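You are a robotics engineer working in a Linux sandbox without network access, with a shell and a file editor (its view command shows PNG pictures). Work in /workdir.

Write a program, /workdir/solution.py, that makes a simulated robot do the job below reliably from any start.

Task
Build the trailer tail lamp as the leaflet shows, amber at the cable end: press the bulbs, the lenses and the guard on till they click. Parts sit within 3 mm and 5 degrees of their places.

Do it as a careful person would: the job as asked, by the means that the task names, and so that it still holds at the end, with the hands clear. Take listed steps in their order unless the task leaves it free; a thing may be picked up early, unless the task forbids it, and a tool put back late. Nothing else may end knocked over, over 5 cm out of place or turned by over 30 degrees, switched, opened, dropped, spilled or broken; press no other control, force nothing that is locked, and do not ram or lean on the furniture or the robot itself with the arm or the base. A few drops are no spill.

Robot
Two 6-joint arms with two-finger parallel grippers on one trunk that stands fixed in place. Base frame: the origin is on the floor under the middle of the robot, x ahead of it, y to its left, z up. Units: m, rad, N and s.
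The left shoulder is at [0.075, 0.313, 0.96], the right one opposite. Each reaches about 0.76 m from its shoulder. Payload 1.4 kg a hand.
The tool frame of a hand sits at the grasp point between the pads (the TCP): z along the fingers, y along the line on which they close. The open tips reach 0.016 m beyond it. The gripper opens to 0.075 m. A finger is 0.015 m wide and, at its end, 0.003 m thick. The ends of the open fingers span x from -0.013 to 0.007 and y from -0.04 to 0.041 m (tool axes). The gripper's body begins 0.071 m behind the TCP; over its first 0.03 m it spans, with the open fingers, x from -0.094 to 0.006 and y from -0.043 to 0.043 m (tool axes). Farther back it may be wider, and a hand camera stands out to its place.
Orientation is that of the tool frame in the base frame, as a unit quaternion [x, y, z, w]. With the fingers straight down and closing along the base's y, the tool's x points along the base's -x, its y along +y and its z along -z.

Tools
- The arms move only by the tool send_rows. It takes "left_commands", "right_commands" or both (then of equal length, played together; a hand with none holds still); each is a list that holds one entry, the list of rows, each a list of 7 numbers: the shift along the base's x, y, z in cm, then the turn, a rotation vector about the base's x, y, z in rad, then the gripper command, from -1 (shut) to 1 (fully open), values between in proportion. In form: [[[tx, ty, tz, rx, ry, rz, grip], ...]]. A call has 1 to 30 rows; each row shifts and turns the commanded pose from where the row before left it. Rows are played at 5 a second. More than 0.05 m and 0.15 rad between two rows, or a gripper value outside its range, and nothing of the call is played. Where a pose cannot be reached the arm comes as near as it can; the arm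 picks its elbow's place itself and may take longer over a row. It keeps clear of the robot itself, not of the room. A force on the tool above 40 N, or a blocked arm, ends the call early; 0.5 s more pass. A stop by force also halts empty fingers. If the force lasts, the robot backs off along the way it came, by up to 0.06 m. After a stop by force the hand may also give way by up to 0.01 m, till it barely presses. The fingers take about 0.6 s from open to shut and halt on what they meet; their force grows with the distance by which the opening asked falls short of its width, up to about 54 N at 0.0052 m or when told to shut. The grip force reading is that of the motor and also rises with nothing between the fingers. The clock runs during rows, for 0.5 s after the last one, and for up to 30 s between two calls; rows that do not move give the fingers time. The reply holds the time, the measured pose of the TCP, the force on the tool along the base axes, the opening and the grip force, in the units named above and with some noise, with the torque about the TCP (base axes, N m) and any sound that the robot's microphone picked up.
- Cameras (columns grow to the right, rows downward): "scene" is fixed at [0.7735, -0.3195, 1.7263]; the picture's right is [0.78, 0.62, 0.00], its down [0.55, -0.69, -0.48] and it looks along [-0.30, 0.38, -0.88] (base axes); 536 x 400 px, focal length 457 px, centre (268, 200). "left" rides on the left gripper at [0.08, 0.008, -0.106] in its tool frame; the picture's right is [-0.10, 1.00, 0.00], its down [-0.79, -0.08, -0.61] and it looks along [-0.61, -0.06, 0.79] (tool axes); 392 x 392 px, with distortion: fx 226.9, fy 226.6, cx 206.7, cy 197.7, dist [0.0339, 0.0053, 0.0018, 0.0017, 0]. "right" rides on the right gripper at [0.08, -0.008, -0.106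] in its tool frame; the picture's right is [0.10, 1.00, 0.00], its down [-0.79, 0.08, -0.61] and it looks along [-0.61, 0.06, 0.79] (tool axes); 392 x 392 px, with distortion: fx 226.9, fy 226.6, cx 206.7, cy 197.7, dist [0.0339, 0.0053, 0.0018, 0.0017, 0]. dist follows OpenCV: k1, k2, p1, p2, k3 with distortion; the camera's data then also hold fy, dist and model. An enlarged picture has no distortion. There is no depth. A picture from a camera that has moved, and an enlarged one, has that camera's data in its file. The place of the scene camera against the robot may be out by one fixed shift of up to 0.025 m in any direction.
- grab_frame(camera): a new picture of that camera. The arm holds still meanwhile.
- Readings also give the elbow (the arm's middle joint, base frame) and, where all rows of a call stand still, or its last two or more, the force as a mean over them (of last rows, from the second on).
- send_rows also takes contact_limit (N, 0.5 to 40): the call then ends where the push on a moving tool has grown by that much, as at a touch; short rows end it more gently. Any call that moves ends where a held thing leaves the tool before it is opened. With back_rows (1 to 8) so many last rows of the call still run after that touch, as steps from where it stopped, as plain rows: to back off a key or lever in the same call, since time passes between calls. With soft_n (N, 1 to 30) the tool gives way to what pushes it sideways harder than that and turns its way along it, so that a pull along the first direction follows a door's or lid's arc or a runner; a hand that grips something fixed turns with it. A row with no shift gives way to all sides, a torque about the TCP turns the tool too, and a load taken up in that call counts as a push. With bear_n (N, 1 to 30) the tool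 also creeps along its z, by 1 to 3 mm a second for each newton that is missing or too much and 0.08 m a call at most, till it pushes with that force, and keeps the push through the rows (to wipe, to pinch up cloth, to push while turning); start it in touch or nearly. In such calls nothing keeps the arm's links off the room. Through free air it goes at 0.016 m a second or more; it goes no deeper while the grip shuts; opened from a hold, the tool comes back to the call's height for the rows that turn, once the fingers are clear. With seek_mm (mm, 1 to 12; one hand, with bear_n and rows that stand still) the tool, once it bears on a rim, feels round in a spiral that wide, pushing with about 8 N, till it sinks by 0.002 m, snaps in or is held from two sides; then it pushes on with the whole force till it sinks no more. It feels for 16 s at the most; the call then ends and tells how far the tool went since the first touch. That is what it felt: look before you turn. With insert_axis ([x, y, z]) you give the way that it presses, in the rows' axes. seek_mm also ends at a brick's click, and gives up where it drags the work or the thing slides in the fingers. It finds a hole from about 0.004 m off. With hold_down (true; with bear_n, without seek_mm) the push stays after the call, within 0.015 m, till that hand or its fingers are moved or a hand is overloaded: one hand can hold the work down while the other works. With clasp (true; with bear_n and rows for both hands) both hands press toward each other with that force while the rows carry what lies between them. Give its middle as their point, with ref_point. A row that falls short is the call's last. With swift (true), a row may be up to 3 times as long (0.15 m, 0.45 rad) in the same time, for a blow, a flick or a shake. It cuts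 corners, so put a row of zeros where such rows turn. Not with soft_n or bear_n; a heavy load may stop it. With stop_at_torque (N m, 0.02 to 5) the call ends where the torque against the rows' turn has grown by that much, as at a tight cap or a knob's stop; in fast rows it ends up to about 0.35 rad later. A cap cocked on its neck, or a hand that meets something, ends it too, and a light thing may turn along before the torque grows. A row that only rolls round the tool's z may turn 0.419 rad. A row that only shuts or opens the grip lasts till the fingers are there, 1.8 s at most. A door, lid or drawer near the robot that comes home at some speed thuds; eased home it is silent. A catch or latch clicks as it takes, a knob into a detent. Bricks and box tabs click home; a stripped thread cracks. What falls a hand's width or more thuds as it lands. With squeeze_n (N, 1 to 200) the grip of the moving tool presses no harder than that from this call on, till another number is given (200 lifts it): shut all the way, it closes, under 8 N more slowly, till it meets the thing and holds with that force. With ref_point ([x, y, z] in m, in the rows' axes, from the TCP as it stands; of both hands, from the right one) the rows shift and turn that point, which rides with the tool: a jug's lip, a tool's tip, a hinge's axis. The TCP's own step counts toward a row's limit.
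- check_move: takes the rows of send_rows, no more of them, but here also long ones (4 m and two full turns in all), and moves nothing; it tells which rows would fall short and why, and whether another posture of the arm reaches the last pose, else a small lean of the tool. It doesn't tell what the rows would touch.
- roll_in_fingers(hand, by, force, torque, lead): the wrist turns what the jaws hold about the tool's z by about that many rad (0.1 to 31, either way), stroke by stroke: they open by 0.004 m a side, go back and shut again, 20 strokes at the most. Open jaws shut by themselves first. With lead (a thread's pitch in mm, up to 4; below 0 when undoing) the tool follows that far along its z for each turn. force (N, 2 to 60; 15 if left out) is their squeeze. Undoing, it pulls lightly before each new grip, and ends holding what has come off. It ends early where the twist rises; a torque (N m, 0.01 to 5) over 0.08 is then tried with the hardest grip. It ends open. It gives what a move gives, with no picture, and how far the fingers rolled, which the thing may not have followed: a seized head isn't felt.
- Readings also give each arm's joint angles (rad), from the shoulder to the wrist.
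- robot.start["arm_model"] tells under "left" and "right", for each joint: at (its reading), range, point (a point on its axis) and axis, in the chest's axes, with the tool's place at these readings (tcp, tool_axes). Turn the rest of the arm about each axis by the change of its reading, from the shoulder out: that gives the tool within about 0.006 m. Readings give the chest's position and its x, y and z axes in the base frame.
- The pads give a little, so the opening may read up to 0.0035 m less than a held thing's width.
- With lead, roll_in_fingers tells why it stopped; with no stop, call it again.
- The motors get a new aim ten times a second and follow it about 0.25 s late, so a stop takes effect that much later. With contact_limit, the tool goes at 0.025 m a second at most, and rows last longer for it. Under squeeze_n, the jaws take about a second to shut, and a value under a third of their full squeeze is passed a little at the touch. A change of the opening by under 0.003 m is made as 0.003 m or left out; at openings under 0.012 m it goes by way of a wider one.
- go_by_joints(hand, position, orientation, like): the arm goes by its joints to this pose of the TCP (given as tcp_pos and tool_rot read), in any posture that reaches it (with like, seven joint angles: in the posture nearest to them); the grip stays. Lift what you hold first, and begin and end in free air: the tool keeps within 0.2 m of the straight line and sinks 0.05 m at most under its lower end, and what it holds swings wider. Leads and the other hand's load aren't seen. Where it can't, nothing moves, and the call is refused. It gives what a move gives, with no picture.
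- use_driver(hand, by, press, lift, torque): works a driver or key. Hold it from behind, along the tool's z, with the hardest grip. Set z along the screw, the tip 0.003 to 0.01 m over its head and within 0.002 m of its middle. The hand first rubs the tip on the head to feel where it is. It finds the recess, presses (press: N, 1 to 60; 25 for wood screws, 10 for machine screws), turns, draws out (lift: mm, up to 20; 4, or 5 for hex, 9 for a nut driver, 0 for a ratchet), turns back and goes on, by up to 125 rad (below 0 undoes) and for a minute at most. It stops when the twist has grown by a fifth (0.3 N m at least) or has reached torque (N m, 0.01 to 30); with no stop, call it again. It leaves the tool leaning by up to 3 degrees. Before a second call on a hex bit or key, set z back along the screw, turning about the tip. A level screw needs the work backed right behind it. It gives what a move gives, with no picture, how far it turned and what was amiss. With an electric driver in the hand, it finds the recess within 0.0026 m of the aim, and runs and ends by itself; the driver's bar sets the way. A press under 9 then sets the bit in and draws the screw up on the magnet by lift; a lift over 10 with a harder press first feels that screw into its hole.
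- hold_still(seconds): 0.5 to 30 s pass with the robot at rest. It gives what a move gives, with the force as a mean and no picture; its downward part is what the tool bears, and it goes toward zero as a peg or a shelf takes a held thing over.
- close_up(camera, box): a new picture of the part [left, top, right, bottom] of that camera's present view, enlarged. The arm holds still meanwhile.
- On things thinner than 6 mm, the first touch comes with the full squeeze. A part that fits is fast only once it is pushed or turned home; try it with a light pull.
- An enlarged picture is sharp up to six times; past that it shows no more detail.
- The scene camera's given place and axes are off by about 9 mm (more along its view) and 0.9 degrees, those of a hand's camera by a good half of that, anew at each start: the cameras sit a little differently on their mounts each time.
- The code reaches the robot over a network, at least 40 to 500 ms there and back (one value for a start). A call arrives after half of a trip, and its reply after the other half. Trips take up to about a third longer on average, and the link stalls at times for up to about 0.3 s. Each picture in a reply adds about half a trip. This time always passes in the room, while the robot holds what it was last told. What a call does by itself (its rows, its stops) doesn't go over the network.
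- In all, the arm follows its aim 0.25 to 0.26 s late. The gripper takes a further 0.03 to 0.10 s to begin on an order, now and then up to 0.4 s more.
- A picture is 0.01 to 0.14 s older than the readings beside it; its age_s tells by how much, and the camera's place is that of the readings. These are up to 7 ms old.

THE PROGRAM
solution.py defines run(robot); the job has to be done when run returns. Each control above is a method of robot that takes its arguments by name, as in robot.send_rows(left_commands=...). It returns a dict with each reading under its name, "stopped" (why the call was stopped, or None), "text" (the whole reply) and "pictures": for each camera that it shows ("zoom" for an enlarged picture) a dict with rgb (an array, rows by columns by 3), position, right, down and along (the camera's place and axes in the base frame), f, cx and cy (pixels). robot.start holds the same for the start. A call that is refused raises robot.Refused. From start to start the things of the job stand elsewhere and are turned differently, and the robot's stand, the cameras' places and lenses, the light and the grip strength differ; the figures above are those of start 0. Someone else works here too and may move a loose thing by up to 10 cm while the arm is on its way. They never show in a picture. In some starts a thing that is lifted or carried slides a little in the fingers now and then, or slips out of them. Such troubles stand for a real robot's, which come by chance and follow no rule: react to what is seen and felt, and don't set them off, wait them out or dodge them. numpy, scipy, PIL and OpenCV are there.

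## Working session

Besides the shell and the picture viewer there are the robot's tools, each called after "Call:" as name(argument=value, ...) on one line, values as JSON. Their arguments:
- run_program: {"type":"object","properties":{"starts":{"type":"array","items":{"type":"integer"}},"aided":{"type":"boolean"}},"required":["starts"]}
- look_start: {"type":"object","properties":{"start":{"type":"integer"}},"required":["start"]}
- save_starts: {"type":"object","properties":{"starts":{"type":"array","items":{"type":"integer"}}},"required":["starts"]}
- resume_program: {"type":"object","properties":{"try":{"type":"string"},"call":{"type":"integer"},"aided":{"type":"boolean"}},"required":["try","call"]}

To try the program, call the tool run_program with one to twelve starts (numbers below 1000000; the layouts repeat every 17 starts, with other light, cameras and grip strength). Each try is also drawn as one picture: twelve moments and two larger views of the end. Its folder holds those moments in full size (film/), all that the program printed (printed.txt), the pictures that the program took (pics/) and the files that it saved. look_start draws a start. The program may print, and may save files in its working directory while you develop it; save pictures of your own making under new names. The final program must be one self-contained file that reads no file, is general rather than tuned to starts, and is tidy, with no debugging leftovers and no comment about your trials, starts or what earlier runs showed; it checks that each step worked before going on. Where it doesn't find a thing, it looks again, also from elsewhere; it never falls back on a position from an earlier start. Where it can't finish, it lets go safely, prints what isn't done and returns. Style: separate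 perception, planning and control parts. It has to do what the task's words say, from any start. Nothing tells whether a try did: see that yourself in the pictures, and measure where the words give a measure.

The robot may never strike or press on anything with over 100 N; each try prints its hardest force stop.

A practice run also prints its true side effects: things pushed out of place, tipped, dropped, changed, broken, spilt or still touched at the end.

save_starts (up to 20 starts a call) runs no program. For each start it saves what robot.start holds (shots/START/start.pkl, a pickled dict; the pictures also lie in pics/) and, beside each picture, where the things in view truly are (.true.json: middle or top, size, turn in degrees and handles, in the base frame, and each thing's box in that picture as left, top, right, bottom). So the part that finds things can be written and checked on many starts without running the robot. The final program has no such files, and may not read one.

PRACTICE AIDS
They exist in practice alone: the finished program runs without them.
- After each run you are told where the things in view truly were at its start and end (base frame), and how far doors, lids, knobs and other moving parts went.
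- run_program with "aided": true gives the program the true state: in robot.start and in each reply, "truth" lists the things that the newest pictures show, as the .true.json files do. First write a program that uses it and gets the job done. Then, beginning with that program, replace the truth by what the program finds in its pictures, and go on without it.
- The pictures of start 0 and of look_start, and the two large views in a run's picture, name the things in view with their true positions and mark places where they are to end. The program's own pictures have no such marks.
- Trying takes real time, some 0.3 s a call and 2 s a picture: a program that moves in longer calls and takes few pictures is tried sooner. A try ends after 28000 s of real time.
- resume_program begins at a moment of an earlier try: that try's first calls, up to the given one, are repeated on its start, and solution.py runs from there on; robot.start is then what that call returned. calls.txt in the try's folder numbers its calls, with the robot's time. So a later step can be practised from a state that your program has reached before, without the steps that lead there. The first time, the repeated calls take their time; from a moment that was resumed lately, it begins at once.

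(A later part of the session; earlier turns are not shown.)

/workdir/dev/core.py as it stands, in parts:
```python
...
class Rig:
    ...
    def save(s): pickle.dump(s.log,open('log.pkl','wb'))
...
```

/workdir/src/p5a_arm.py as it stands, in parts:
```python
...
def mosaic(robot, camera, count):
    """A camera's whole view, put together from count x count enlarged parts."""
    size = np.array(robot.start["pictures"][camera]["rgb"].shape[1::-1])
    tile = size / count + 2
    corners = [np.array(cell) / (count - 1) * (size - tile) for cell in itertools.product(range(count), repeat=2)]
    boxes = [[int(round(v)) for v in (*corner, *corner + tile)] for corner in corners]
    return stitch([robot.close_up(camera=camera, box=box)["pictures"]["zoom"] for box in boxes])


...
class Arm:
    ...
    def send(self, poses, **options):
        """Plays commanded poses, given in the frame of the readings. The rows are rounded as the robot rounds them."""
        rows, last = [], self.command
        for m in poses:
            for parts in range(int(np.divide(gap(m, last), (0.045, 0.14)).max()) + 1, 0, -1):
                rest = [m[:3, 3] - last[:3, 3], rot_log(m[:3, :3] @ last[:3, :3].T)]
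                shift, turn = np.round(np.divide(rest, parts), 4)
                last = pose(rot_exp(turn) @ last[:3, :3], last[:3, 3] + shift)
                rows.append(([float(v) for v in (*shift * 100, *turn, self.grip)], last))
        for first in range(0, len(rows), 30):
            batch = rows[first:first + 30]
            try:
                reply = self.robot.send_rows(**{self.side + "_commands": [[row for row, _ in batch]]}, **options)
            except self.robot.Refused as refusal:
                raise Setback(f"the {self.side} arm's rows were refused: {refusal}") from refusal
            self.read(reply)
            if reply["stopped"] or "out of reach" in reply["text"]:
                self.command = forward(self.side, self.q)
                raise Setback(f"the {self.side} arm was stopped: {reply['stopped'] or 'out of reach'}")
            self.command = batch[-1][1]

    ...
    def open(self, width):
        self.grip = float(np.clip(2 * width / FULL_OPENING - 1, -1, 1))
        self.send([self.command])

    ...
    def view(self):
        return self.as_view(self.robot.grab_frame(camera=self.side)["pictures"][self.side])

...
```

```bash
cd /workdir && ls runs/065_start150/film; python - <<'E'
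from PIL import Image
ims=[Image.open(f'/workdir/runs/065_start{s}/film.png').crop((52,600,588,1000)) for s in (149,151,152,153,154,155,156,157,158)]
W=Image.new('RGB',(536*3,1200))
for i,m in enumerate(ims): W.paste(m,((i%3)*536,(i//3)*400))
W.save('/workdir/v/ends065.png')
E
awk '$2>1230 && $2<1700' runs/065_start150/calls.txt | awk '{printf "%s:%s:%s ", $1,$2,$4}' | sed 's/send_rows/S/g; s/close_up/C/g; s/grab_frame/G/g' | fold -w 200; echo; ls runs/065_start150/pics | wc -l; ls runs/065_start150/pics | tail -8; cat dev/sh.py
```

```text
00_0s.png
01_72s.png
02_138s.png
03_221s.png
04_349s.png
05_550s.png
06_894s.png
07_1105s.png
08_1371s.png
09_1711s.png
10_2130s.png
11_2568s.png
541:1232.0:S 542:1232.2:C 543:1235.5:S 544:1235.6:C 545:1239.3:S 546:1243.0:S 547:1243.1:C 548:1247.2:S 549:1247.3:C 550:1251.0:S 551:1251.1:C 552:1255.4:S 553:1262.2:S 554:1263.2:S 555:1264.4:S 556:1
264.6:C 557:1269.0:S 558:1269.1:C 559:1269.2:C 560:1269.4:C 561:1269.6:C 562:1277.1:S 563:1278.0:S 564:1278.1:C 565:1285.5:S 566:1290.5:S 567:1297.2:S 568:1300.8:S 569:1301.0:C 570:1301.1:C 571:1301.3
:C 572:1301.5:C 573:1309.6:S 574:1309.7:C 575:1309.9:C 576:1310.0:C 577:1310.2:C 578:1321.9:S 579:1324.9:S 580:1331.6:S 581:1335.6:S 582:1335.7:C 583:1335.9:C 584:1336.3:C 585:1336.6:C 586:1348.6:S 58
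7:1348.7:C 588:1348.9:C 589:1349.0:C 590:1349.2:C 591:1361.0:S 592:1364.5:S 593:1371.2:S 594:1375.2:S 595:1375.3:C 596:1375.5:C 597:1375.6:C 598:1375.8:C 599:1388.5:S 600:1392.6:S 601:1399.3:S 602:140
4.5:S 603:1405.3:S 604:1405.4:C 605:1410.6:S 606:1410.7:C 607:1410.9:C 608:1411.0:C 609:1411.2:C 610:1423.3:S 611:1426.5:S 612:1433.3:S 613:1436.6:S 614:1436.7:C 615:1436.9:C 616:1437.0:C 617:1437.2:C
 618:1443.7:S 619:1443.8:C 620:1444.0:C 621:1444.2:C 622:1444.4:C 623:1451.6:S 624:1451.7:C 625:1451.9:C 626:1452.1:C 627:1452.3:C 628:1463.3:S 629:1467.8:S 630:1474.5:S 631:1478.5:S 632:1478.6:C 633:
1478.8:C 634:1479.0:C 635:1479.1:C 636:1491.2:S 637:1495.5:S 638:1502.1:S 639:1505.8:S 640:1505.9:C 641:1506.0:C 642:1506.2:C 643:1506.4:C 644:1516.0:S 645:1519.7:S 646:1526.4:S 647:1531.0:S 648:1531.
8:S 649:1532.0:C 650:1539.3:S 651:1543.1:S 652:1549.8:S 653:1551.4:S 654:1551.5:C 655:1551.7:C 656:1551.9:C 657:1552.0:C 658:1563.0:S 659:1564.6:S 660:1571.2:S 661:1576.5:S 662:1576.6:C 663:1576.8:C 6
64:1577.0:C 665:1577.3:C 666:1588.7:S 667:1589.9:S 668:1590.0:C 669:1590.2:C 670:1590.4:C 671:1590.6:C 672:1602.8:S 673:1604.7:S 674:1604.8:C 675:1605.0:C 676:1605.1:C 677:1605.3:C 678:1616.5:S 679:16
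17.7:S 680:1617.8:C 681:1618.0:C 682:1618.2:C 683:1618.4:C 684:1618.8:C 685:1618.9:C 686:1619.1:C 687:1619.3:C 688:1619.5:C 689:1638.1:S 690:1641.8:S 691:1641.9:C 692:1642.0:C 693:1642.2:C 694:1642.4:
C 695:1652.1:S 696:1652.2:C 697:1652.4:C 698:1652.6:C 699:1652.8:C 700:1667.1:S 701:1669.5:S 702:1676.2:S 703:1678.2:S 704:1678.4:C 705:1678.5:C 706:1678.7:C 707:1678.9:C 708:1690.5:S 709:1692.5:S 710
:1699.2:S 711:1699.3:C 712:1699.5:C 713:1699.6:C 714:1699.8:C 
932
995_zoom.json
995_zoom.png
996_zoom.json
996_zoom.png
998_zoom.json
998_zoom.png
999_zoom.json
999_zoom.png
"sh.py run cols scale call... : pictures of these calls with fits drawn"
from logs import *
run=sys.argv[1];L=load(run);ims=[]
for c in sys.argv[4:]:
    r=run=c.split(":")[0] if ":" in c else run
    if ':' in c: r,c=c.split(':');L=load(r)
    es=[e for e in L if e['call']==int(c)]
    if not es: im=pic(r,numbers(r)[int(c)])['rgb'][...,::-1].copy()
    else:
        e=es[-1];v=view_at(r,e);k=2 if v.size[0]<500 else 1
        if 'search' in e:
            im=draw(v,None,None,k)
            for n,m in e['things']: draw(v,SH[n],m,k,im=im)
        else: im=draw(v,SH[e['shape']],e['fit'],k,solids=solids_at(e) if not e['held'] or e['shape']=='housing' else ())
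    im=cv2.resize(im,(784,784*im.shape[0]//im.shape[1]),interpolation=cv2.INTER_AREA);cv2.putText(im,c,(8,30),0,1,(0,255,255),2);ims.append(im)
mont(ims,'/workdir/v/a.png',int(sys.argv[2]),float(sys.argv[3]))
```

View /workdir/v/ends065.png

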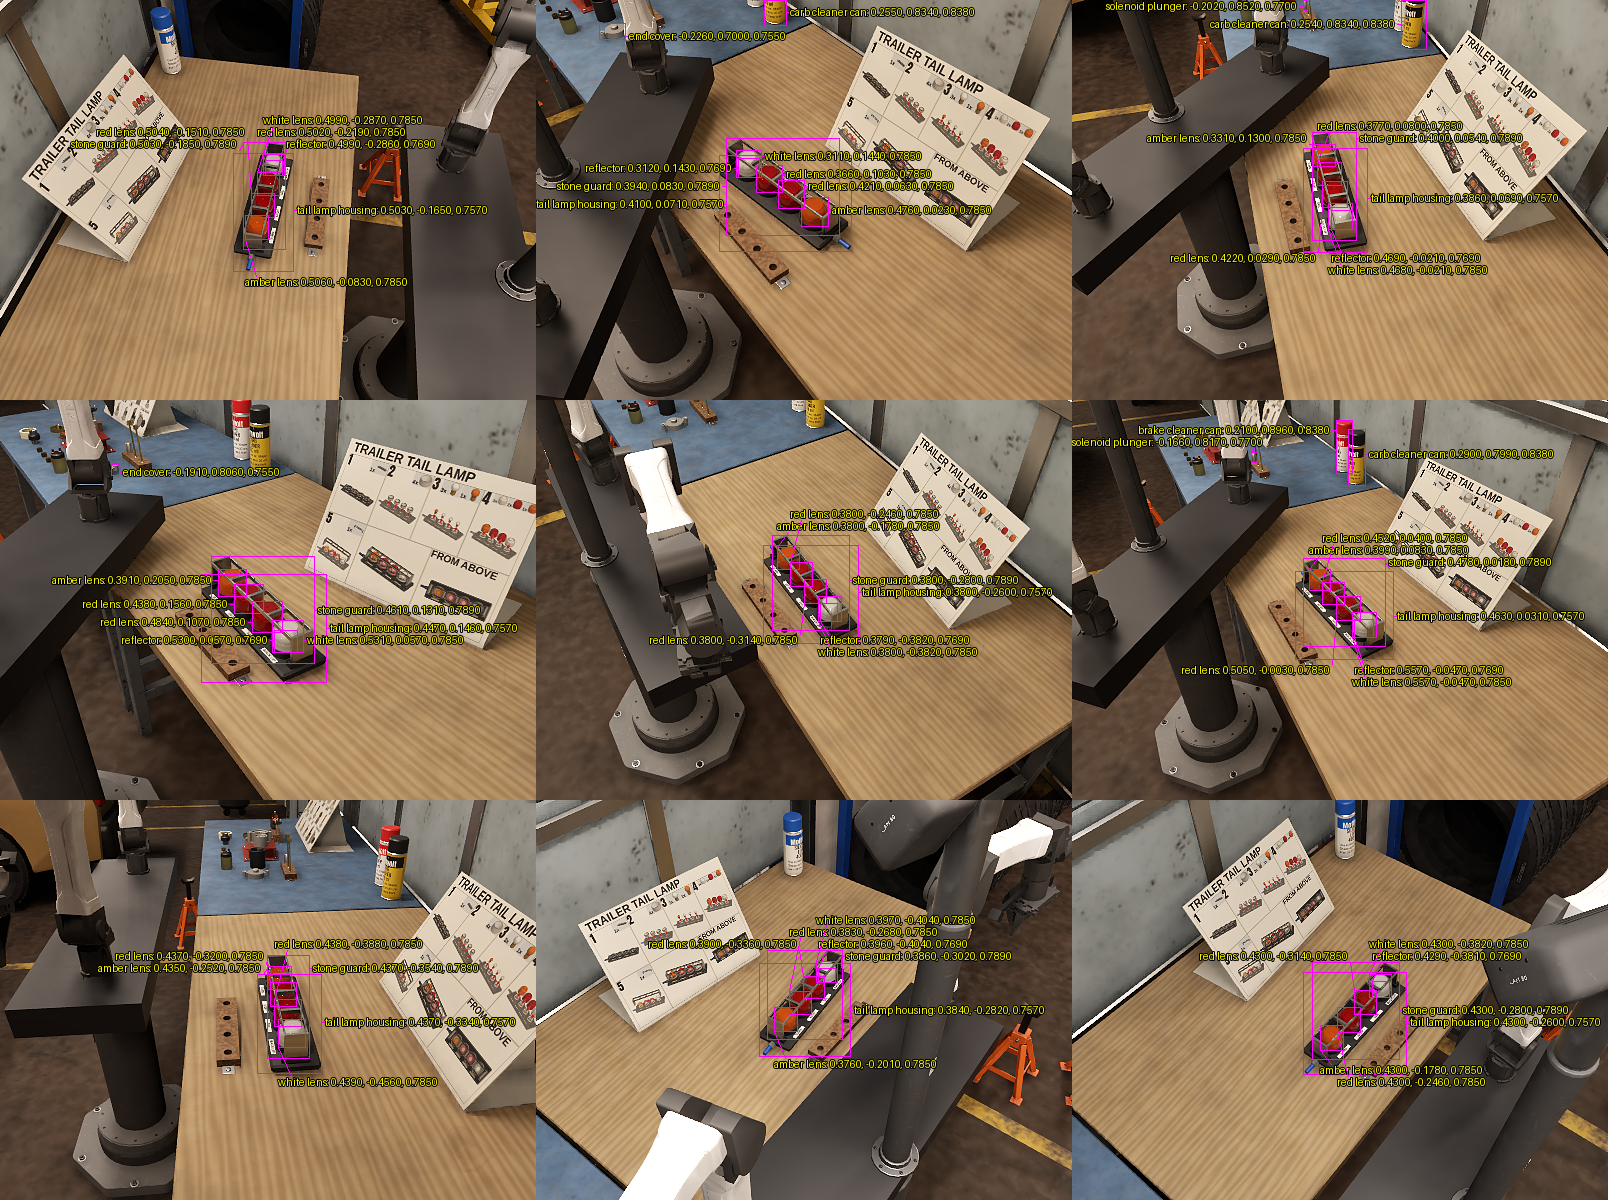

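```bash
cd /workdir && cat src/p5b_scout.py
```

```text
# ======================================================================================================
# Control, 2: getting about, and looking
# ======================================================================================================

class Scout:
    """Takes one arm at a time about the bench, and keeps track of what stands where."""

    def __init__(self, robot):
        self.robot, self.bench = robot, Bench()
        self.arms = {side: Arm(robot, side) for side in SIDES}
        self.planner = Planner(self.bench, {side: arm.model for side, arm in self.arms.items()})
        self.lookouts = []      # the places from which the bench has been searched
        self.overlooked = None  # the housing's pose, if it has just been found anew
        self.scene_pose = given_pose(robot.start["pictures"]["scene"])
        self.scene_credit = 0   # how many more alarms the scene camera may raise; none till it is located

    def travel(self, arm, goal):
        """Takes an arm to a posture, with the other one parked."""
        for other in self.arms.values():
            if other is not arm:
                self.park(other)
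        self.move(arm, goal)

    def park(self, arm):
        if joint_distance(arm.q, PARKED[arm.side]) > 0.15:
            self.move(arm, PARKED[arm.side])

    def move(self, arm, goal):
        waypoints = [goal]
        if self.bench.housing:
            waypoints = route(self.planner.relief(), arm.model, arm.q, goal, arm.width, arm.load_points)
        if waypoints is None:
            raise Setback(f"there is no free way for the {arm.side} arm")
        arm.follow(waypoints)

    def trunk_solids(self, arm):
        return [solid.placed(arm.model.foot) for solid in TRUNK]

    def robot_solids(self, but=None):
        return self.trunk_solids(but or self.arms["left"]) + [solid for arm in self.arms.values() if arm is not but
                                                              for solid in arm_solids(arm.model, arm.q)]

    def scene_view(self, picture):
        view = View(picture)
        view.locate(self.scene_pose @ inverse(given_pose(self.robot.start["pictures"]["scene"])) @ view.given)
        return view

    def overview(self):
        """The scene camera's whole view, with both arms out of it."""
        for arm in self.arms.values():
            self.park(arm)
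        return self.scene_view(mosaic(self.robot, "scene", 3))

    def survey(self):
        """Finds the housing, and whatever else the scene camera shows."""
        view = self.overview()
        fit = find_housing(view, (0.45, 0), 0.55)
        if fit is None:
            return self.sweep_for_housing()
        self.bench.move_housing(fit.pose)
        correction = self.bench.housing.pose @ inverse(fit.pose)
        self.scene_pose, self.scene_credit = correction @ self.scene_pose, 10
        view.locate(correction @ view.pose)
        self.bench.search(view, self.bench.housing.middle, 0.62, self.robot_solids())

    def guard_has_moved(self, arm):
        """Checks on the guard, which is tall and easily upset, if the hand is near it. In doubt, it is sought anew."""
        bench, posture = self.bench, arm.q + arm.lag
        guard = next((part for part in bench.parts_near(arm.tcp[:3, 3], 0.24) if part.shape is GUARD), None)
        if guard is None or not self.scene_credit:
            return False
        whole = self.scene_view(self.robot.start["pictures"]["scene"])
        solids = self.robot_solids() + bench.solids(but=[guard])
        if whole.shows(apply(guard.pose, GUARD.points), solids).mean() < 0.25:
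            return False
        view = self.scene_view(close_up(self.robot, "scene", whole, guard.middle, 0.17))
        starts = spun(guard.pose, guard.middle, np.linspace(-0.04, 0.04, 3))
        if best_fit(view, GUARD, starts, 0.015, [0.01] * 3 + [0.02, 0.02, 0.1], solids).support > 0.57:
            return False
        view = self.overview()
        bench.lose(guard)
        bench.search(view, guard.middle, 0.2, self.robot_solids())
        self.hunt([GUARD], most_looks=5)
        self.scene_credit -= 1
        if not any(np.abs(apply(inverse(guard.pose) @ found.pose, GUARD.feet)[:, 1]).max() < 0.012
                   and gap(found.pose, guard.pose)[0] < 0.015 for found in bench.stock(GUARD)):
            return True
        self.travel(arm, posture)
        return False

    def sweep_for_housing(self):
        """Looks for the housing with each hand in turn, high above the bench."""
        for azimuth, arm in itertools.product((0.0, -0.6, 0.6), self.arms.values()):
            self.travel(arm, np.r_[azimuth, PARKED[arm.side][1:]])
            fit = find_housing(arm.fine_view(), ARM_FOOT[arm.side] + rot_z(azimuth) @ (0.4, 0, 0), 0.35)
            if fit:
                return self.bench.move_housing(fit.pose)
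        raise Setback("the housing was not found")

    def overlook_housing(self, arm):
        """Finds the housing anew, from high above it: the view and the fit."""
        housing, used = self.bench.housing, []
        points = apply(housing.pose, HOUSING.SPINE)
        for _ in range(3):
            choice = self.planner.viewpoint(points, np.array([1, 1, 1, 2, 1, 1, 1]), [arm.side], used)
            if choice:
                self.travel(arm, choice[1])
                view = arm.fine_view()
                fit = find_housing(view, housing.middle, 0.2, self.bench.mounted(), [housing.pose])
                if fit:
                    return view, fit
                used.append(view.eye)
        raise Setback(f"the {arm.side} hand does not see the housing")

    def calibrate(self, arm):
        """Learns where an arm's hand and camera truly are, from pictures of the housing."""
        def learn(view, fit):
            if fit.support > 0.5:
                model.learn(view.q, bench.housing.pose, view.from_world @ fit.pose, fit.covariance)
            return view, fit

        model, bench = arm.model, self.bench
        other = next(each.model for each in self.arms.values() if each is not arm)
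        model.forget(other)
        known, (view, fit) = bench.housing.pose, self.overlook_housing(arm)
        if gap(fit.pose, known)[0] > 0.07:
            bench.move_housing(fit.pose)
        sightings, starts = [learn(view, fit)], bench.housing.pose @ pose(rot_z(np.linspace(-0.08, 0.08, 5)))
        for q in self.planner.sighting_postures(arm.side, arm.q, 10):
            self.travel(arm, q)
            view = arm.view()
            fit = best_fit(view, HOUSING, starts, 0.03, [0.02] * 3 + [0.08] * 3, bench.solids(but=[bench.housing]))
            sightings.append(learn(view, fit))
        views, fits = zip(*sightings)
        counted = count_wells(views, fits)
        if counted is not fits:
            model.forget(other)
            bench.move_housing(counted[0].pose if gap(counted[0].pose, known)[0] > 0.07 else known)
            for view, fit in zip(views, counted):
                learn(view, fit)
        if model.agreeing() < 7:
            bench.move_housing(known)
            raise Setback(f"the {arm.side} hand's pictures of the housing disagree")
        model.ready = True
        if not other.ready:
            other.forget(model)

    def hunt(self, shapes, most_looks=15):
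        """Looks about, mostly with the hands' cameras, till nothing of these shapes is missing.

        Only the first few looks are spent on the leaflet, and on kinds of which some finds are in doubt.
        """
        for count in range(most_looks):
            early = count < 4
            missing = [shape for shape, _ in self.bench.missing(SURE * early)
                       if shape in shapes and (shape is not LEAFLET or early)]
            if not missing:
                break
            if count == 1:
                self.search_tops([shape for shape in missing if shape.in_well])
            elif count == 4 and GUARD in missing and self.bench.is_lost(GUARD):
                self.search_tipped_guard()
            elif count == 5:
                self.bench.search(self.overview(), self.bench.housing.middle, 0.62, self.robot_solids())
            else:
                chances = self.planner.chances(dict.fromkeys(missing))
                for arm, view, middle in self.lookouts_on(SEARCH_GRID, chances, 1):
                    self.bench.search(view, middle, 0.35, self.robot_solids(but=arm))
                self.bench.looks += 0.2 * (chances > 0.5 * chances.max())

    def lookouts_on(self, points, weights, count):
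        """Looks at weighted points from up to count places. For each: the arm, its view, and the point aimed at."""
        for _ in range(count):
            choice = self.planner.viewpoint(points, weights, used=self.lookouts[-8:])
            if choice:
                side, q, middle = choice
                arm = self.arms[side]
                if not arm.model.ready:
                    self.calibrate(arm)
                self.travel(arm, q)
                view = arm.fine_view()
                self.lookouts.append(view.eye)
                yield arm, view, middle

    def search_tops(self, shapes):
        """Looks from three sides for a part of one of these shapes that may have fallen on the housing or the block."""
        bench = self.bench
        part = next((part for part in reversed(bench.lost) if part.shape in shapes and part.is_aloft), None)
        if part:
            along = np.linspace((-0.1, 0, 0.04), (0.1, 0, 0.04), 7)
            points = np.concatenate([apply(top.pose, along) for top in bench.tops()])
            weights = np.exp(-flat_distance(points, part.middle) / 0.07)
            views = [view for _, view, _ in self.lookouts_on(points, weights, 3)]
            bench.search_tops(views, part.shape, np.average(points, 0, weights))

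    def search_tipped_guard(self):
        """Looks from four sides for a guard that may have fallen over."""
        lost = next(part for part in reversed(self.bench.lost) if part.shape is GUARD)
        around = [*itertools.product(np.linspace(-0.18, 0.18, 9), (-0.06, 0, 0.06), [0.03])]
        points = apply(nearest_rest(GUARD, lost.pose), around)
        views = [view for _, view, _ in self.lookouts_on(points, np.exp(-flat_distance(points, lost.middle)), 3)]
        self.bench.search_tipped_guard([*views, self.overview()], lost.middle)

    def look_at_housing(self, arm):
        """The housing's pose as this hand sees it from where it is; None if it had to go and find it anew.

        If it has just been found anew and is still not made out from here, that find has to do.
        """
        bench = self.bench
        held = Thing(arm.load.part.shape, arm.tcp @ inverse(arm.load.tcp)).solids if arm.load else []
        fit = bench.refit_housing(arm.view(), held)
        seen = fit.pose if fit.support > 0.45 else self.overlooked
        self.overlooked = self.overlook_housing(arm)[1].pose if seen is None else None
        bench.move_housing(self.overlooked if seen is None else seen)
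        return seen

    def is_hidden(self, arm, part):
        """Whether the trunk or another thing stands between a hand's camera and a part."""
        points, eye = part.middle + 0.01 * CORNERS, arm.model.camera(arm.q)[:3, 3]
        solids = [solid for solid in self.trunk_solids(arm) + self.bench.screens(part)
                  if not solid.holds(part.middle, 0.003)]
        return np.any([solid.hides(points, eye) for solid in solids], 0).mean() > 0.5

    def look_at(self, arm, part, reach=0.018):
        """A part's pose and colour as this hand sees them, near where it is known to be; None if it is not there."""
        def fit_near(m):
            starts = spun(m, apply(m, shape.middle), np.unique(np.linspace(-swing, swing, 7)))
            return best_fit(view, shape, starts, reach, spread, solids, 0.0007, 0.04)

        shape, lying = part.shape, abs(part.pose[2, 2]) < 0.9
        on_top = shape is not GUARD and part.is_aloft       # there it is easily mistaken
        view = arm.close_view(part.middle, 1.2 * shape.size + reach)
        swing = 0.08 if shape is GUARD else 0.6 * lying
        if on_top:
            reach, swing = min(reach, 0.25 * shape.size), 0
        spread = (0.008, 0.008, min(0.0025, 3 * shape.height_doubt), 0.01, 0.01, 0.1)
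        solids = self.trunk_solids(arm)[:1] + self.bench.screens(part)
        fit = fit_near(part.pose)
        if fit.quality < 0.8 and shape is not GUARD and not on_top:     # it may be turned, nearer or farther
            nearer = np.outer((-0.012, -0.006, 0.006, 0.012), unit((view.eye - part.middle) * (1, 1, 0)))
            others = spun(part.pose, part.middle, circle(6)[1:]) if lying else shifted(part.pose, nearer)
            other = max(map(fit_near, others), key=lambda each: each.quality)
            fit = other if other.quality > fit.quality + 0.03 else fit
        if fit.quality < 0.8 and shape in (REFLECTOR, LENS) and not on_top:     # or it may be another way up
            x, y, z = apply(fit.pose, shape.middle)
            ways = [under_sight(view, shape, on_bench(x, y), z - BENCH_Z, way) for way in (shape.rests, *shape.falls)]
            fits = [best_fit(view, shape, way, 0.01, spread, solids, 0.0007) for way in ways]
            other = max(fits, key=lambda each: each.quality)
            fit = other if other.quality > fit.quality + 0.06 else fit
        if fit.quality < 0.55 and fit.support < 0.6:
            return None
        return seen_as(view, shape, fit)

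    def look_in_well(self, arm, bulb, seat):
        """The pose of a bulb that has been put on a seat, as this hand sees it."""
        upright, *others = parts_in_well(arm.close_view(seat[:3, 3], 0.08), BULB, seat, self.bench.screens(bulb))
        best = max(others, key=lambda each: each.quality)
        return best.pose if best.quality > upright.quality + 0.1 else upright.pose

    def look_in_hand(self, arm):
        """Measures how the load sits between the fingers. Once that is known, only a plain change counts."""
        load, tcp = arm.load, arm.tcp
        shape, expected = load.part.shape, tcp @ inverse(load.tcp)
        view = arm.close_view(apply(expected, shape.middle), 1.2 * shape.size + 0.008)
        fit, changed = part_in_hand(view, shape, expected, tcp, load.firm, self.bench.solids())
        if changed or fit.support > 0.5 and not load.measured:
            load.tcp, load.measured = inverse(fit.pose) @ tcp, True
        if np.greater(gap(load.tcp, load.hold.tcp), (0.005, 0.15)).any():
            load.hold = Hold(load.tcp, load.hold.width, load.hold.opening)
```

```bash
cd /workdir/dev && export OMP_NUM_THREADS=1 && cat logs.py; cat trace.py; ls ../runs/065_start150/pics | sed 's/_.*//' | sort -n | uniq | tr '\n' ' ' | cut -c1-2500
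```

```text
from lib import *
import json
def pic(run,n):
    f=glob.glob(f'/workdir/runs/{run}/pics/{n:03d}_*.json')[0]
    d=json.load(open(f));d['rgb']=cv2.imread(f[:-4]+'png')[...,::-1];return d
_idx={}
def numbers(run):
    "call number -> picture number"
    if run not in _idx:
        p=sorted({int(os.path.basename(f).split('_')[0]) for f in glob.glob(f'/workdir/runs/{run}/pics/*.json')}-{0})
        c=[int(l.split()[0]) for l in open(f'/workdir/runs/{run}/calls.txt') if l.split()[-1] in('close_up','grab_frame')]
        _idx[run]=dict(zip(c[len(c)-len(p):],p))
    return _idx[run]
SH={s.name:s for s in (HOUSING,BLOCK,LEAFLET,REFLECTOR,LENS,BULB,GUARD)}
def view_at(run,e,tiles=None):
    N=numbers(run);tiles=tiles or ((4 if e.get('shape')=='guard' and e['cam']!='scene' and run>'042' and all(e['call']-k in N for k in range(4)) else 1) if 'search' not in e else 9 if e['cam']=='scene' else 4)
    if e['call'] not in N: return None
    ps=[pic(run,N[e['call']-k]) for k in range(tiles)][::-1]
    v=View(stitch(ps) if tiles>1 else ps[0]);v.locate(e['eye']);v.blinds=[Solid(*b) for b in e['blinds']];return v
def solids_at(e,but=None):
    return [s for n,m in e['things'] if not(n==e.get('shape') and gap(m,e['fit'])[0]<.02) for s in Thing(SH[n],m).solids]


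# ---------------------------------------------------------------- development tracing
import pickle as _pickle, time as _time
np.set_printoptions(precision=3, suppress=True, linewidth=200)
_LOG = []; _S = {}; _T0 = _time.time()
class _Budget(Exception): pass
def _mm(v): return np.round(np.asarray(v, float) * 1000, 1)
def _say(*a):
    open('trace.txt', 'a').write('%4d ' % _S['robot'].n + ' '.join(map(str, a)) + '\n')
class _Spy:
    def __init__(s, r): s.r = r; s.start = r.start; s.Refused = r.Refused; s.n = 0; s.truth = r.start.get('truth'); s.last = r.start
    def __getattr__(s, name):
        f = getattr(s.r, name)
        def call(**kw):
            if s.n > 2600 or _time.time() - _T0 > 9000: raise _Budget()
            r = f(**kw); s.n += 1; s.last = r if 'time_s' in r else s.last
            if 'truth' in r: s.truth = r['truth']
            odd = [l[:260] for l in r['text'].splitlines() if not l.startswith(('left_', 'right_', 'chest', 'time_s', 'truth', 'stops so far', 'right joints allow', 'left joints allow')) and l.strip()]
            if odd and (name == 'send_rows' or 'heard' in r): _say('      TEXT', odd[:4])
            return r
        return call
def _wrap(cls, name, before=None, after=None):
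    f = getattr(cls, name)
    def g(*a, **k):
        if before: before(*a, **k)
        r = f(*a, **k)
        if after: after(r, *a, **k)
        return r
    setattr(cls, name, g)
def _desc(mv):
    return mv and '%s cost %.1f tilt %d az %d at %s w %.0f' % (mv.side, mv.cost, np.degrees(np.arcsin(-mv.tcp[2, 0])), np.degrees(heading(-mv.tcp[:3, 0])), _mm(mv.part[:3, 3]).round(), mv.hold.width * 1000)
def _things(b): return ' '.join('%s%s%.2f(%d,%d)' % (t.shape.name[:3], t.colour[:1], t.quality, *(t.pose[:2, 3] * 1000)) for t in b.loose)
_best_fit = best_fit
def best_fit(view, shape, starts, reach, spread, solids=(), finest=0.001, favour=0.0, jaws=None):
    fit = _best_fit(view, shape, starts, reach, spread, solids, finest, favour, jaws)
    if not view.arm and not _S.get('quiet'):
        _say('    scene guard %.2f' % fit.support, _mm(fit.pose[:3, 3] - starts[1][:3, 3]))
        _LOG.append(dict(call=_S['robot'].n, cam='scene', eye=view.pose, shape='guard', starts=starts, fit=fit.pose, support=fit.support, blinds=[], held=False, things=[(t.shape.name, t.pose) for t in _S['scout'].bench.things()], robot=[(s.points, s.planes) for s in _S['scout'].robot_solids()]))
    elif not _S.get('quiet'):
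        m = starts[len(starts) // 2]
        _say('    fit', shape.name, 'sup %.2f q %.2f' % (fit.support, fit.quality), _mm(fit.pose[:3, 3] - m[:3, 3]), _mm(rot_log(fit.pose[:3, :3] @ m[:3, :3].T)).round(), 'creep %.1f' % (1000 * gap(view.given, forward(view.arm.side, _S['scout'].arms[view.arm.side].q) @ view.arm.given_mount)[0]))
        _LOG.append(dict(call=_S['robot'].n, cam=view.arm.side, eye=view.pose, q=view.q, shape=shape.name, starts=starts, reach=reach, spread=spread, finest=finest, favour=favour, fit=fit.pose, support=fit.support, quality=fit.quality,
                         blinds=[(s.points, s.planes) for s in view.blinds], things=[(t.shape.name, t.pose) for t in _S['scout'].bench.things()], truth=_S['robot'].truth,
                         held=_S['scout'].arms[view.arm.side].load is not None, tcp=_S['scout'].arms[view.arm.side].tcp))
    return fit
def _quiet(f):
    def g(*a, **k):
        _S['quiet'] = 1; t = _time.process_time()
        try: return f(*a, **k)
        finally: _S['quiet'] = 0; _S['cpu'] = _time.process_time() - t
    return g
_find_housing = _quiet(find_housing); Bench.search = _quiet(Bench.search)
def find_housing(view, *a):
    fit = _find_housing(view, *a)
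    _say('  find_housing', fit and ('%.2f' % fit.quality, _mm(fit.pose[:3, 3]), round(np.degrees(heading(fit.pose[:3, 0])), 1)), 'cpu %.0f' % _S['cpu'])
    return fit
def _searched(r, b, view, centre, radius, solids):
    _say('  search', _mm(centre).round(), _things(b), '| miss', [a.name + c for a, c in b.missing()], 'cpu %.0f' % _S['cpu'])
    _LOG.append(dict(call=_S['robot'].n, search=centre, cam=view.arm.side if view.arm else 'scene', eye=view.pose, blinds=[(s.points, s.planes) for s in view.blinds], things=[(t.shape.name, t.pose) for t in b.things()], truth=_S['robot'].truth))
_wrap(Bench, 'search', after=_searched)
_wrap(Scout, 'calibrate', lambda s, a: _say('CALIBRATE', a.side), lambda r, s, a: _say('  model', a.model.agreeing(), len(a.model.sightings), _mm(a.model.x).round()))
_wrap(Scout, 'look_in_hand', after=lambda r, s, a: _say('    in hand', _mm(untwist(inverse(a.load.hold.tcp) @ a.load.tcp))))
_wrap(Fitter, 'fit', lambda s, shape, c, x: _say('=== FIT', shape.name, c, x, 't=%d' % _S['robot'].last['time_s']))
_wrap(Fitter, 'recover', lambda s, e: _say('!!! SETBACK', e))
_wrap(Bench, 'lose', lambda s, p, refuted=False: _say('!!! LOST', p.shape.name, _mm(p.pose[:3, 3])))
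_wrap(Fitter, 'take_back', lambda s, m: _say('!!! TAKE BACK'))
_wrap(Fitter, 'inspect', after=lambda r, s, seat: _say('  inspect', r))
_wrap(Planner, 'fetch', after=lambda r, *a: _say(' FETCH', r and _desc(r[1])))
_wrap(Planner, 'drag', after=lambda r, *a: _say(' DRAG', r and (_desc(r[1]), _mm(r[2]))))
_wrap(Planner, 'clear_away', after=lambda r, *a: _say(' CLEAR', r and (r[0].shape.name, _desc(r[1]))))
_wrap(Planner, 'put', after=lambda r, *a: _say(' PUT', _desc(r)))
_wrap(Planner, 'lay_down', after=lambda r, *a: _say(' LAY', _desc(r)))
_wrap(Planner, 'set_aside', after=lambda r, *a: _say(' ASIDE', _desc(r)))
_wrap(Planner, 'press', after=lambda r, *a: _say(' PRESS', _desc(r)))
_wrap(Arm, 'shut', after=lambda r, a, s: _say('    shut', _mm(a.width)))
def _missed(r, a, tcp, points): _S.setdefault('miss', []).append('%.1f/%.1f' % (r[0] * 1000, r[1] * 1000) + ('(%.0f,%.0f,%.0fN)' % tuple(a.force) if np.linalg.norm(a.force) > 6 else ''))
_wrap(Arm, 'miss', after=_missed)
_say0 = _say
def _say(*a):
    if _S.get('miss'): _say0('    miss', *_S.pop('miss'))
    _say0(*a)
_wrap(Arm, 'lower', lambda *a: _S.setdefault('miss', []).append('v'))
_wrap(Arm, 'settle', after=lambda *a: _S['miss'].append('|'))
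_wrap(Scout, '__init__', after=lambda r, s, robot: _S.update(scout=s))
_read = Arm.read
def _rd(a, r):
    _read(a, r)
    if _S.get('pushing'): _S['pushing'][1].append('%s(%.0f,%.0f,%.0f)' % (','.join('%.1f' % v for v in _mm(apply(a.tcp, _S['pushing'][0][1]) - apply(*_S['pushing'][0]))), *a.force))
Arm.read = _rd
_wrap(Arm, 'push', lambda a, tcp, p: _S.update(pushing=((tcp, p), [])), lambda r, *a: _say('    push', *_S.pop('pushing')[1]))
import os as _os, io as _io, base64 as _b64, zlib as _zlib
_NAMED = {k: v for k, v in globals().items() if isinstance(v, Shape) or isinstance(v, type) and v.__module__ == Shape.__module__}
class _P(_pickle.Pickler):
    def persistent_id(s, o): return 'robot' if o is _S['robot'] else next((k for k, v in _NAMED.items() if v is o), None)
class _U(_pickle.Unpickler):
    def persistent_load(s, k): return _S['robot'] if k == 'robot' else _NAMED[k]
def _checkpoint(fitter, *a):
    _os.makedirs('ck', exist_ok=True); f = _io.BytesIO(); r = _S['robot']
    start = dict(r.start, pictures={k: dict(p, rgb=0 * p['rgb']) for k, p in r.start['pictures'].items()})
    _P(f).dump((fitter, start, r.n)); open('ck/%d' % r.n, 'wb').write(_b64.b64encode(_zlib.compress(f.getvalue())))
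for _n in ('fetch', 'deliver', 'press', 'inspect', 'take_back'): _wrap(Fitter, _n, _checkpoint)
_CK = None
def _resume(robot):
    fitter, robot.start, robot.n = _U(_io.BytesIO(_zlib.decompress(_b64.b64decode(_CK)))).load(); _S['scout'] = fitter.scout
    for k, v in vars(Fitter(fitter.scout)).items(): vars(fitter).setdefault(k, v)
    vars(fitter.scout).setdefault('overlooked', None)
    vars(fitter.scout).setdefault('scene_pose', _SCENE if '_SCENE' in globals() else None)
    to_do = [(shape, colour, x) for shape, parts in STEPS for colour, x in parts][len(fitter.bench.fitted) - (fitter.placed is not None):][:_PARTS]
    while to_do and fitter.fit(*to_do[0]): to_do.pop(0)
    persist(fitter.finish); print('left', len(to_do))
_run = run
def run(robot):
    _S['robot'] = _Spy(robot)
    try: (_resume if _CK else _run)(_S['robot'])
    except _Budget: print('BUDGET')
    finally:
        _say('END t=%d cpu=%d' % (_S['robot'].last['time_s'], _time.process_time())); _pickle.dump(_LOG, open('log.pkl', 'wb'))
Bench.search_tops = _quiet(Bench.search_tops)
def _topped(r, b, views, shape, centre):
    _say('  tops', len(views), [('%.2f' % t.quality, _mm(apply(inverse(b.housing.pose), t.middle)).round(), int(np.degrees(np.arccos(min(1, t.pose[2, 2]))))) for t in b.stock(shape) if t.is_aloft], 'cpu %.0f' % _S['cpu'])
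_wrap(Bench, 'search_tops', after=_topped)
_wrap(Arm, 'fine_view', after=lambda v, a: _LOG.append(dict(call=_S['robot'].n, search=np.zeros(3), fine=1, cam=a.side, eye=v.pose, blinds=[(s.points, s.planes) for s in v.blinds], things=[(t.shape.name, t.pose) for t in _S['scout'].bench.things() if t])))
Bench.search_tipped_guard = _quiet(Bench.search_tipped_guard)
_wrap(Bench, 'search_tipped_guard', after=lambda r, b, views, c: _topped(r, b, views, GUARD, c))
000 007 008 009 010 011 013 014 015 016 020 021 022 023 027 030 032 035 037 040 043 047 050 053 060 061 062 063 066 068 071 073 076 078 081 085 087 090 097 099 102 108 111 112 113 120 122 126 127 130 132 134 141 143 144 145 148 152 156 157 159 162 165 171 173 174 175 183 185 189 190 193 195 198 203 207 208 209 213 215 220 221 228 230 236 240 241 242 248 250 259 260 261 276 279 282 287 289 290 291 296 298 304 305 306 323 325 331 334 335 336 338 340 345 346 347 374 375 376 393 398 403 406 407 408 413 416 421 422 423 442 444 446 451 453 454 455 461 464 472 473 495 500 505 507 508 509 512 515 524 525 546 548 550 555 558 559 560 565 568 577 578 597 599 602 604 606 611 613 614 615 616 619 625 626 627 628 630 631 632 633 638 639 640 641 643 644 645 646 652 653 654 655 661 663 664 665 666 671 672 673 674 677 678 679 680 682 683 684 685 690 691 692 693 698 699 700 701 708 713 714 715 716 721 722 723 724 727 728 729 730 733 734 735 736 740 741 742 743 744 745 746 747 748 751 752 753 754 756 757 758 759 764 765 766 767 771 772 773 774 779 780 781 782 787 788 789 790 795 796 797 798 800 801 802 803 809 810 811 812 815 816 817 818 821 822 823 824 828 829 830 831 834 835 836 837 839 840 841 842 843 844 845 846 847 851 852 853 854 858 859 860 861 863 864 865 866 871 873 874 875 876 881 882 883 884 889 890 891 892 894 895 896 897 899 900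 901 902 903 904 905 906 907 910 911 912 913 917 918 919 920 923 925 926 927 928 932 933 934 935 937 938 939 940 943 944 945 946 948 949 950 951 952 953 954 955 956 958 959 960 961 963 964 965 966 968 969 970 971 977 983 984 985 986 988 989 990 991 993 994 995 996 998 999 1000 1001 1003 1004 1005 1006 1007 1008 1009 1010 1011 1014 1015 1016 1017 1020 1021 1022 1023 1026 1027 1028 1029 1036 1039 1044 1046 1047 1048 1053 1056 1066 1067 1081 1083 1084 1085 1086 1089 1090 1091 1092 1098 1099 1100 1101 1103 1104 1105 1106 1107 1110 1111 1112 1113 1115 1116 1117 1118 1123 
```

```bash
cd /workdir && cat src/p5c_fitter.py
```

```text
# ======================================================================================================
# Control, 3: handling the parts
# ======================================================================================================

class Fitter:
    """Brings one part after the other to its seat. Each step ends early if what it sees calls for a new plan."""
    MOST_STEPS, MOST_REPEATS = 50, 10
    NUDGES = (0, 0, 0.0012, -0.0012, 0.0022, -0.0022)   # of the aim, towards the camera's side, after each refusal
    APPROACH = 0.028        # the height above a grip at which the hand is lined up

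    def __init__(self, scout):
        self.scout, self.bench, self.planner = scout, scout.bench, scout.planner
        self.move = None        # the last one begun
        self.placed = None      # the part that is on its seat but not yet known to be home
        self.taken_back = None  # the last one that would not go home
        self.suspects = []      # parts that may have been moved into the hand's way
        self.clicks = 0         # how many had been heard before the present part went in
        self.refusals = 0       # how often the present part would not go in
        self.replans = 0        # how often a plan was given up since the fingers last shut or opened

    @property
    def carrier(self):
        return next((arm for arm in self.scout.arms.values() if arm.load), None)

    def fit(self, shape, colour, x):
        """Fits a part at x along the housing; tells whether it is home."""
        method, setbacks, doubts = METHODS[shape], Counter(), 0
        self.refusals, self.clicks = 0, self.heard()
        seat, release = pose(at=(x, 0, shape.seat)), pose(at=(x, 0, method.release))
        for _ in range(self.MOST_STEPS):
            try:
                arm = self.carrier
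                if self.suspects:
                    shapes, self.suspects = [part.shape for part in self.suspects], []
                    self.scout.hunt(shapes, most_looks=4)
                elif arm and (arm.load.part.shape, arm.load.part.colour) != (shape, colour):
                    self.set_aside(arm)
                elif arm:
                    self.deliver(arm, seat, release)
                elif self.placed is None:
                    self.fetch(shape, colour, seat, release)
                    doubts = 0
                elif doubts >= 2:
                    self.take_back(shifted(self.placed.pose, 0.003 * UP))
                else:
                    home = self.press(seat) if method.presses else self.inspect(seat)
                    if home:
                        self.placed = None
                        return True
                    doubts += home is not None
            except Setback as setback:
                self.recover(setback)
                setbacks[str(setback)] += 1
                if max(setbacks.values()) >= self.MOST_REPEATS:
                    break
        return False

    def recover(self, setback):
        print("Setback:", setback)
        arm = self.carrier
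        if arm and arm.width < arm.load.hold.width - 0.004 and (arm.load.part.shape is not BULB or arm.width < 0.019):
            arm.load.part.pose = arm.tcp @ inverse(arm.load.tcp)
            self.bench.lose(arm.load.part)
            arm.load = None
            arm.open(FULL_OPENING / 2)
        elif self.move:
            self.planner.failures.append((self.move.side, self.move.tcp))
            if isinstance(setback, Blocked):
                self.suspects = self.bench.parts_near(self.move.tcp[:3, 3], 0.17)
                self.bench.doubt(self.suspects)
                if arm:
                    arm.load.refusals += 2
        self.move = None

    def strayed(self, planned, found, distance, angle):
        """Whether a pose is too far from its plan. The more plans were given up, the more is put up with."""
        too_far = np.greater(gap(planned, found), np.multiply((distance, angle), max(1, self.replans / 2))).any()
        self.replans += too_far
        return too_far

    def hover(self, move):
        """Takes the move's arm to its place above the work; None if it had to be calibrated instead."""
        arm = self.scout.arms[move.side]
        if not arm.model.ready:
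            return self.scout.calibrate(arm)
        self.move = move
        self.scout.travel(arm, arm.model.joints(lifted(arm.model, move.tcp, RISE)))
        if self.scout.guard_has_moved(arm):
            self.move = None
            raise Setback("the guard has been moved")
        return arm

    def fetch(self, shape, colour, seat, release):
        """Takes a part of this kind; or, if none can be had as it stands, does something about that."""
        bench, planner = self.bench, self.planner
        missing = [each for each, _ in bench.missing() if each in METHODS]
        if shape in missing:
            self.scout.hunt([shape, BLOCK] if shape is BULB else [shape])
        if bench.searches < 8:
            self.scout.hunt(missing + [BLOCK] * (BULB in missing), most_looks=7)
        goal, stock = bench.housing.pose @ release, bench.stock(shape, colour)
        on_seat = bench.parts_near(goal[:3, 3], 0.03)
        parts = [part for part in on_seat if part in stock] or stock
        for part in parts if shape.in_well else ():     # it may have fallen into place
            if part is not self.taken_back and part.sits_on(bench.housing.pose @ seat):
                bench.loose.remove(part)
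                return self.count_in(part, seat)
        choice = planner.remove([part for part in on_seat if part not in stock]) or planner.fetch(parts, goal)
        dragging = shape is LENS and (choice is None or choice[1].cost > Planner.RELAY + 2) and planner.drag(parts)
        if dragging:
            return self.drag(*dragging)
        choice = choice or planner.clear_away(parts) or planner.remove(parts)
        if choice is None:
            for part in parts:
                bench.lose(part, refuted=True)
            raise Setback(f"no {shape.name} for this place can be taken")
        part, move = choice
        arm = self.hover(move)
        if arm:
            arm.open(move.hold.opening)
            tcp = self.line_up(arm, part, move, 0.001)
            if tcp is not None:
                self.grasp(arm, part, move.hold, tcp)

    def line_up(self, arm, part, move, tolerance):
        """Brings the hand above a part, by eye. Gives its working pose; None if the plan no longer fits."""
        planned, aim = part.pose, None
        for _ in range(4):
            if self.scout.is_hidden(arm, part):
                break
            seen = self.scout.look_at(arm, part)
            if seen is None or seen.colour != part.colour:
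                self.bench.lose(part, refuted=seen is None)
                raise Setback(f"the {part.shape.name} is not where it was")
            part.pose, part.quality = at_rest(part.shape, seen.pose), max(part.quality, seen.quality)
            if self.strayed(planned, part.pose, 0.006, 0.12):
                return None
            tcp = seen.pose @ inverse(planned) @ move.tcp
            if aim is not None and gap(tcp, aim)[0] < 1.5 * tolerance:
                return tcp
            aim = tcp
            arm.settle(aim, self.APPROACH, FINGERTIPS, tolerance)
        if aim is None:
            raise Setback(f"the {part.shape.name} is hidden from this side")
        return aim

    def drag(self, lens, move, shift):
        """Draws a lens nearer, a little at a time, for as long as it is seen to follow the fingers."""
        arm = self.hover(move)
        if arm is None:
            return
        arm.shut(40)
        tcp = self.line_up(arm, lens, move, 0.0025)
        if tcp is None:
            return
        arm.glide(tcp, self.APPROACH, -0.003, step=0.003)
        for _ in range(3):
            arm.drag(tcp, shift / 3)
            tcp, before = shifted(tcp, shift / 3), lens.pose
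            lens.pose = shifted(before, shift / 6)
            seen = self.scout.look_at(arm, lens, 0.02)
            lens.pose = at_rest(LENS, seen.pose) if seen else lens.pose
            follows = seen is not None and gap(lens.pose, before)[0] > 0.007
            if not follows:
                break
        arm.glide(tcp, 0, RISE)
        self.replans = 0
        if not follows:
            raise Setback("the lens does not follow the fingers")

    def grasp(self, arm, part, held, tcp):
        method, self.replans = METHODS[part.shape], 0
        sideways, above = arm.lower(tcp, self.APPROACH, 0, FINGERTIPS)
        if sideways < (0.005 if part.shape is LENS else 0.003) and above < 0.003:
            arm.send([shifted(arm.command, 0.004 * UP)])
            arm.shut(6 if part.shape is BULB and held not in method.holds else method.squeeze)
            if (0.02 if part.shape is BULB else held.width - 0.004) < arm.width < held.width + 0.003:
                self.bench.loose.remove(part)
                part.quality = max(part.quality, SURE)
                arm.load = Load(part, held, held.tcp @ inverse(tcp) @ arm.tcp, held in method.holds)
            else:
                arm.open(held.opening)
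        arm.glide(tcp, 0.004, RISE)
        if arm.load is None:
            raise (Blocked if above > 0.008 else Setback)(f"the fingers missed the {part.shape.name}")
        self.scout.look_in_hand(arm)

    def deliver(self, arm, seat, release):
        load, goal = arm.load, self.bench.housing.pose @ release
        if arm.width < 0.003:
            raise Setback(f"the {load.part.shape.name} is no longer in the hand")
        put = self.planner.put(arm.side, load.part, load.hold, goal)
        if not load.firm or put.cost > Planner.RELAY + 2:
            relay = self.planner.lay_down(arm.side, load.part, load.hold, goal)
            if relay:
                return self.lay_down(relay)
        if put.cost < np.inf and load.refusals < 4:
            return self.insert(put, seat)
        self.set_aside(arm)

    def set_aside(self, arm):
        move = self.planner.set_aside(arm.side, arm.load.part, arm.load.hold)
        if move is None:
            raise Setback(f"there is no place to put the {arm.load.part.shape.name}")
        self.lay_down(move)

    def let_go(self, arm, tcp, may_lift=False):
        """Opens the hand and takes it up from a working pose. Fingers that are too low could open against a rim."""
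        arm.relax()
        height = 0.0
        while may_lift and height < 0.02 and arm.miss(tcp, FINGERTIPS)[1] < -0.001:
            arm.glide(tcp, height, height + 0.003)
            height += 0.003
        arm.open(arm.load.hold.opening if arm.miss(tcp, FINGERTIPS)[1] > -0.0025 else arm.width + 0.005)
        arm.load, self.replans = None, 0
        if abs(tcp[2, 1]) > 0.7:
            arm.slide(tcp, tcp @ WITHDRAWAL)
            tcp = tcp @ WITHDRAWAL
        arm.glide(tcp, max(height, 0.004), RISE)

    def lay_down(self, move):
        arm = self.hover(move)
        self.scout.look_in_hand(arm)
        part, tcp = arm.load.part, move.part @ arm.load.tcp
        if self.strayed(move.tcp, tcp, 0.006, 0.2):
            return
        arm.settle(tcp, 0.015, FINGERTIPS, 0.002)
        if arm.lower(tcp, 0.015, -0.001, FINGERTIPS)[1] > 0.01 + 0.002 * arm.load.refusals:
            arm.glide(tcp, 0.004, RISE)
            raise Blocked(f"the place for the {part.shape.name} is taken")
        part.pose = nearest_rest(part.shape, move.part)
        self.bench.loose.append(part)
        self.let_go(arm, tcp)

    def insert(self, move, seat):
        place = inverse(self.bench.housing.pose) @ move.part
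        arm = self.hover(move)
        housing = self.scout.look_at_housing(arm)
        if housing is None:
            return
        load, shape, aim = arm.load, arm.load.part.shape, None
        method, nudge = METHODS[shape], self.NUDGES[self.refusals % len(self.NUDGES)]
        goal = shifted(housing @ place, nudge * unit(move.tcp[:3, 0] * (1, 1, 0)))
        entry = method.entry - method.release
        for _ in range(3):
            self.scout.look_in_hand(arm)
            tcp, feet = goal @ load.tcp, apply(inverse(load.tcp), shape.feet)
            if self.strayed(move.tcp, tcp, 0.01, 0.2):
                return
            if aim is not None and np.abs(apply(aim, feet) - apply(tcp, feet))[:, :2].max() < 0.0012:
                break
            aim = tcp
            arm.settle(tcp, entry, feet, 0.0012 if shape is GUARD else 0.0007)
        self.clicks = self.heard()
        sideways, above = arm.lower(aim, entry, 0, apply(inverse(aim) @ goal, shape.feet), 0.003)
        entered = sideways < 0.005 and above < 0.0025
        if entered:
            self.scout.look_in_hand(arm)
            entered = arm.miss(goal @ load.tcp, apply(inverse(load.tcp), shape.feet))[0] < 0.005
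        if not entered and self.heard() == self.clicks:
            self.refusals, load.refusals, load.measured = self.refusals + 1, load.refusals + 1, False
            arm.glide(aim, 0, RISE)
            raise Setback(f"the {shape.name} did not go into its seat")
        self.count_in(load.part, seat)
        self.let_go(arm, aim, may_lift=self.heard() == self.clicks)

    def count_in(self, part, seat):
        self.placed, part.pose = part, self.bench.housing.pose @ seat
        self.bench.fitted.append((part, seat))

    def heard(self):
        return sum(arm.clicks for arm in self.scout.arms.values())

    def inspect(self, seat):
        """Whether the placed part is seen to sit on its seat; None if the housing had to be found anew."""
        arms = self.scout.arms
        arm = arms[self.move.side] if self.move else next(each for each in arms.values() if each.model.ready)
        housing = self.scout.look_at_housing(arm)
        if housing is None:
            return None
        seen = self.scout.look_at(arm, self.placed, 0.008)
        return seen is not None and gap(seen.pose, housing @ seat)[0] < 0.005

    def press(self, seat):
        """Presses on the placed part with shut fingers. Whether it clicked; None if nothing was pressed."""
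        if self.heard() > self.clicks:
            return True
        move = self.planner.press(self.placed)
        if move is None:
            raise Setback(f"no hand can press the {self.placed.shape.name}")
        place = inverse(self.bench.housing.pose) @ move.tcp
        arm = self.hover(move)
        housing = arm and self.scout.look_at_housing(arm)
        if housing is None:
            return None
        if self.placed.shape is BULB:
            seen = self.scout.look_in_well(arm, self.placed, housing @ seat)
            if seen[2, 2] < 0.97:
                self.take_back(seen)
                raise Setback("the bulb leans in its socket")
        tcp = housing @ place
        arm.shut(40)
        arm.settle(tcp, 0.014, FINGERTIPS, 0.0008)
        arm.glide(tcp, 0.014, -0.003, step=0.003)
        arm.push(tcp, apply(inverse(move.hold.tcp), UP * self.placed.shape.solids[-1].high[2]))
        arm.glide(tcp, 0, RISE, step=0.008)
        return self.heard() > self.clicks

    def take_back(self, m):
        """Counts a part that will not go home as loose again, in this pose, to be taken and put anew."""
        self.bench.fitted.pop()
        self.bench.loose.append(self.placed)
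        self.placed.pose, self.taken_back = m, self.placed
        self.placed = self.move = None

    def finish(self):
        """Lays down what is still held and takes both hands clear."""
        for _ in range(4):
            if self.carrier:
                self.set_aside(self.carrier)
        for arm in self.scout.arms.values():
            self.scout.park(arm)
```

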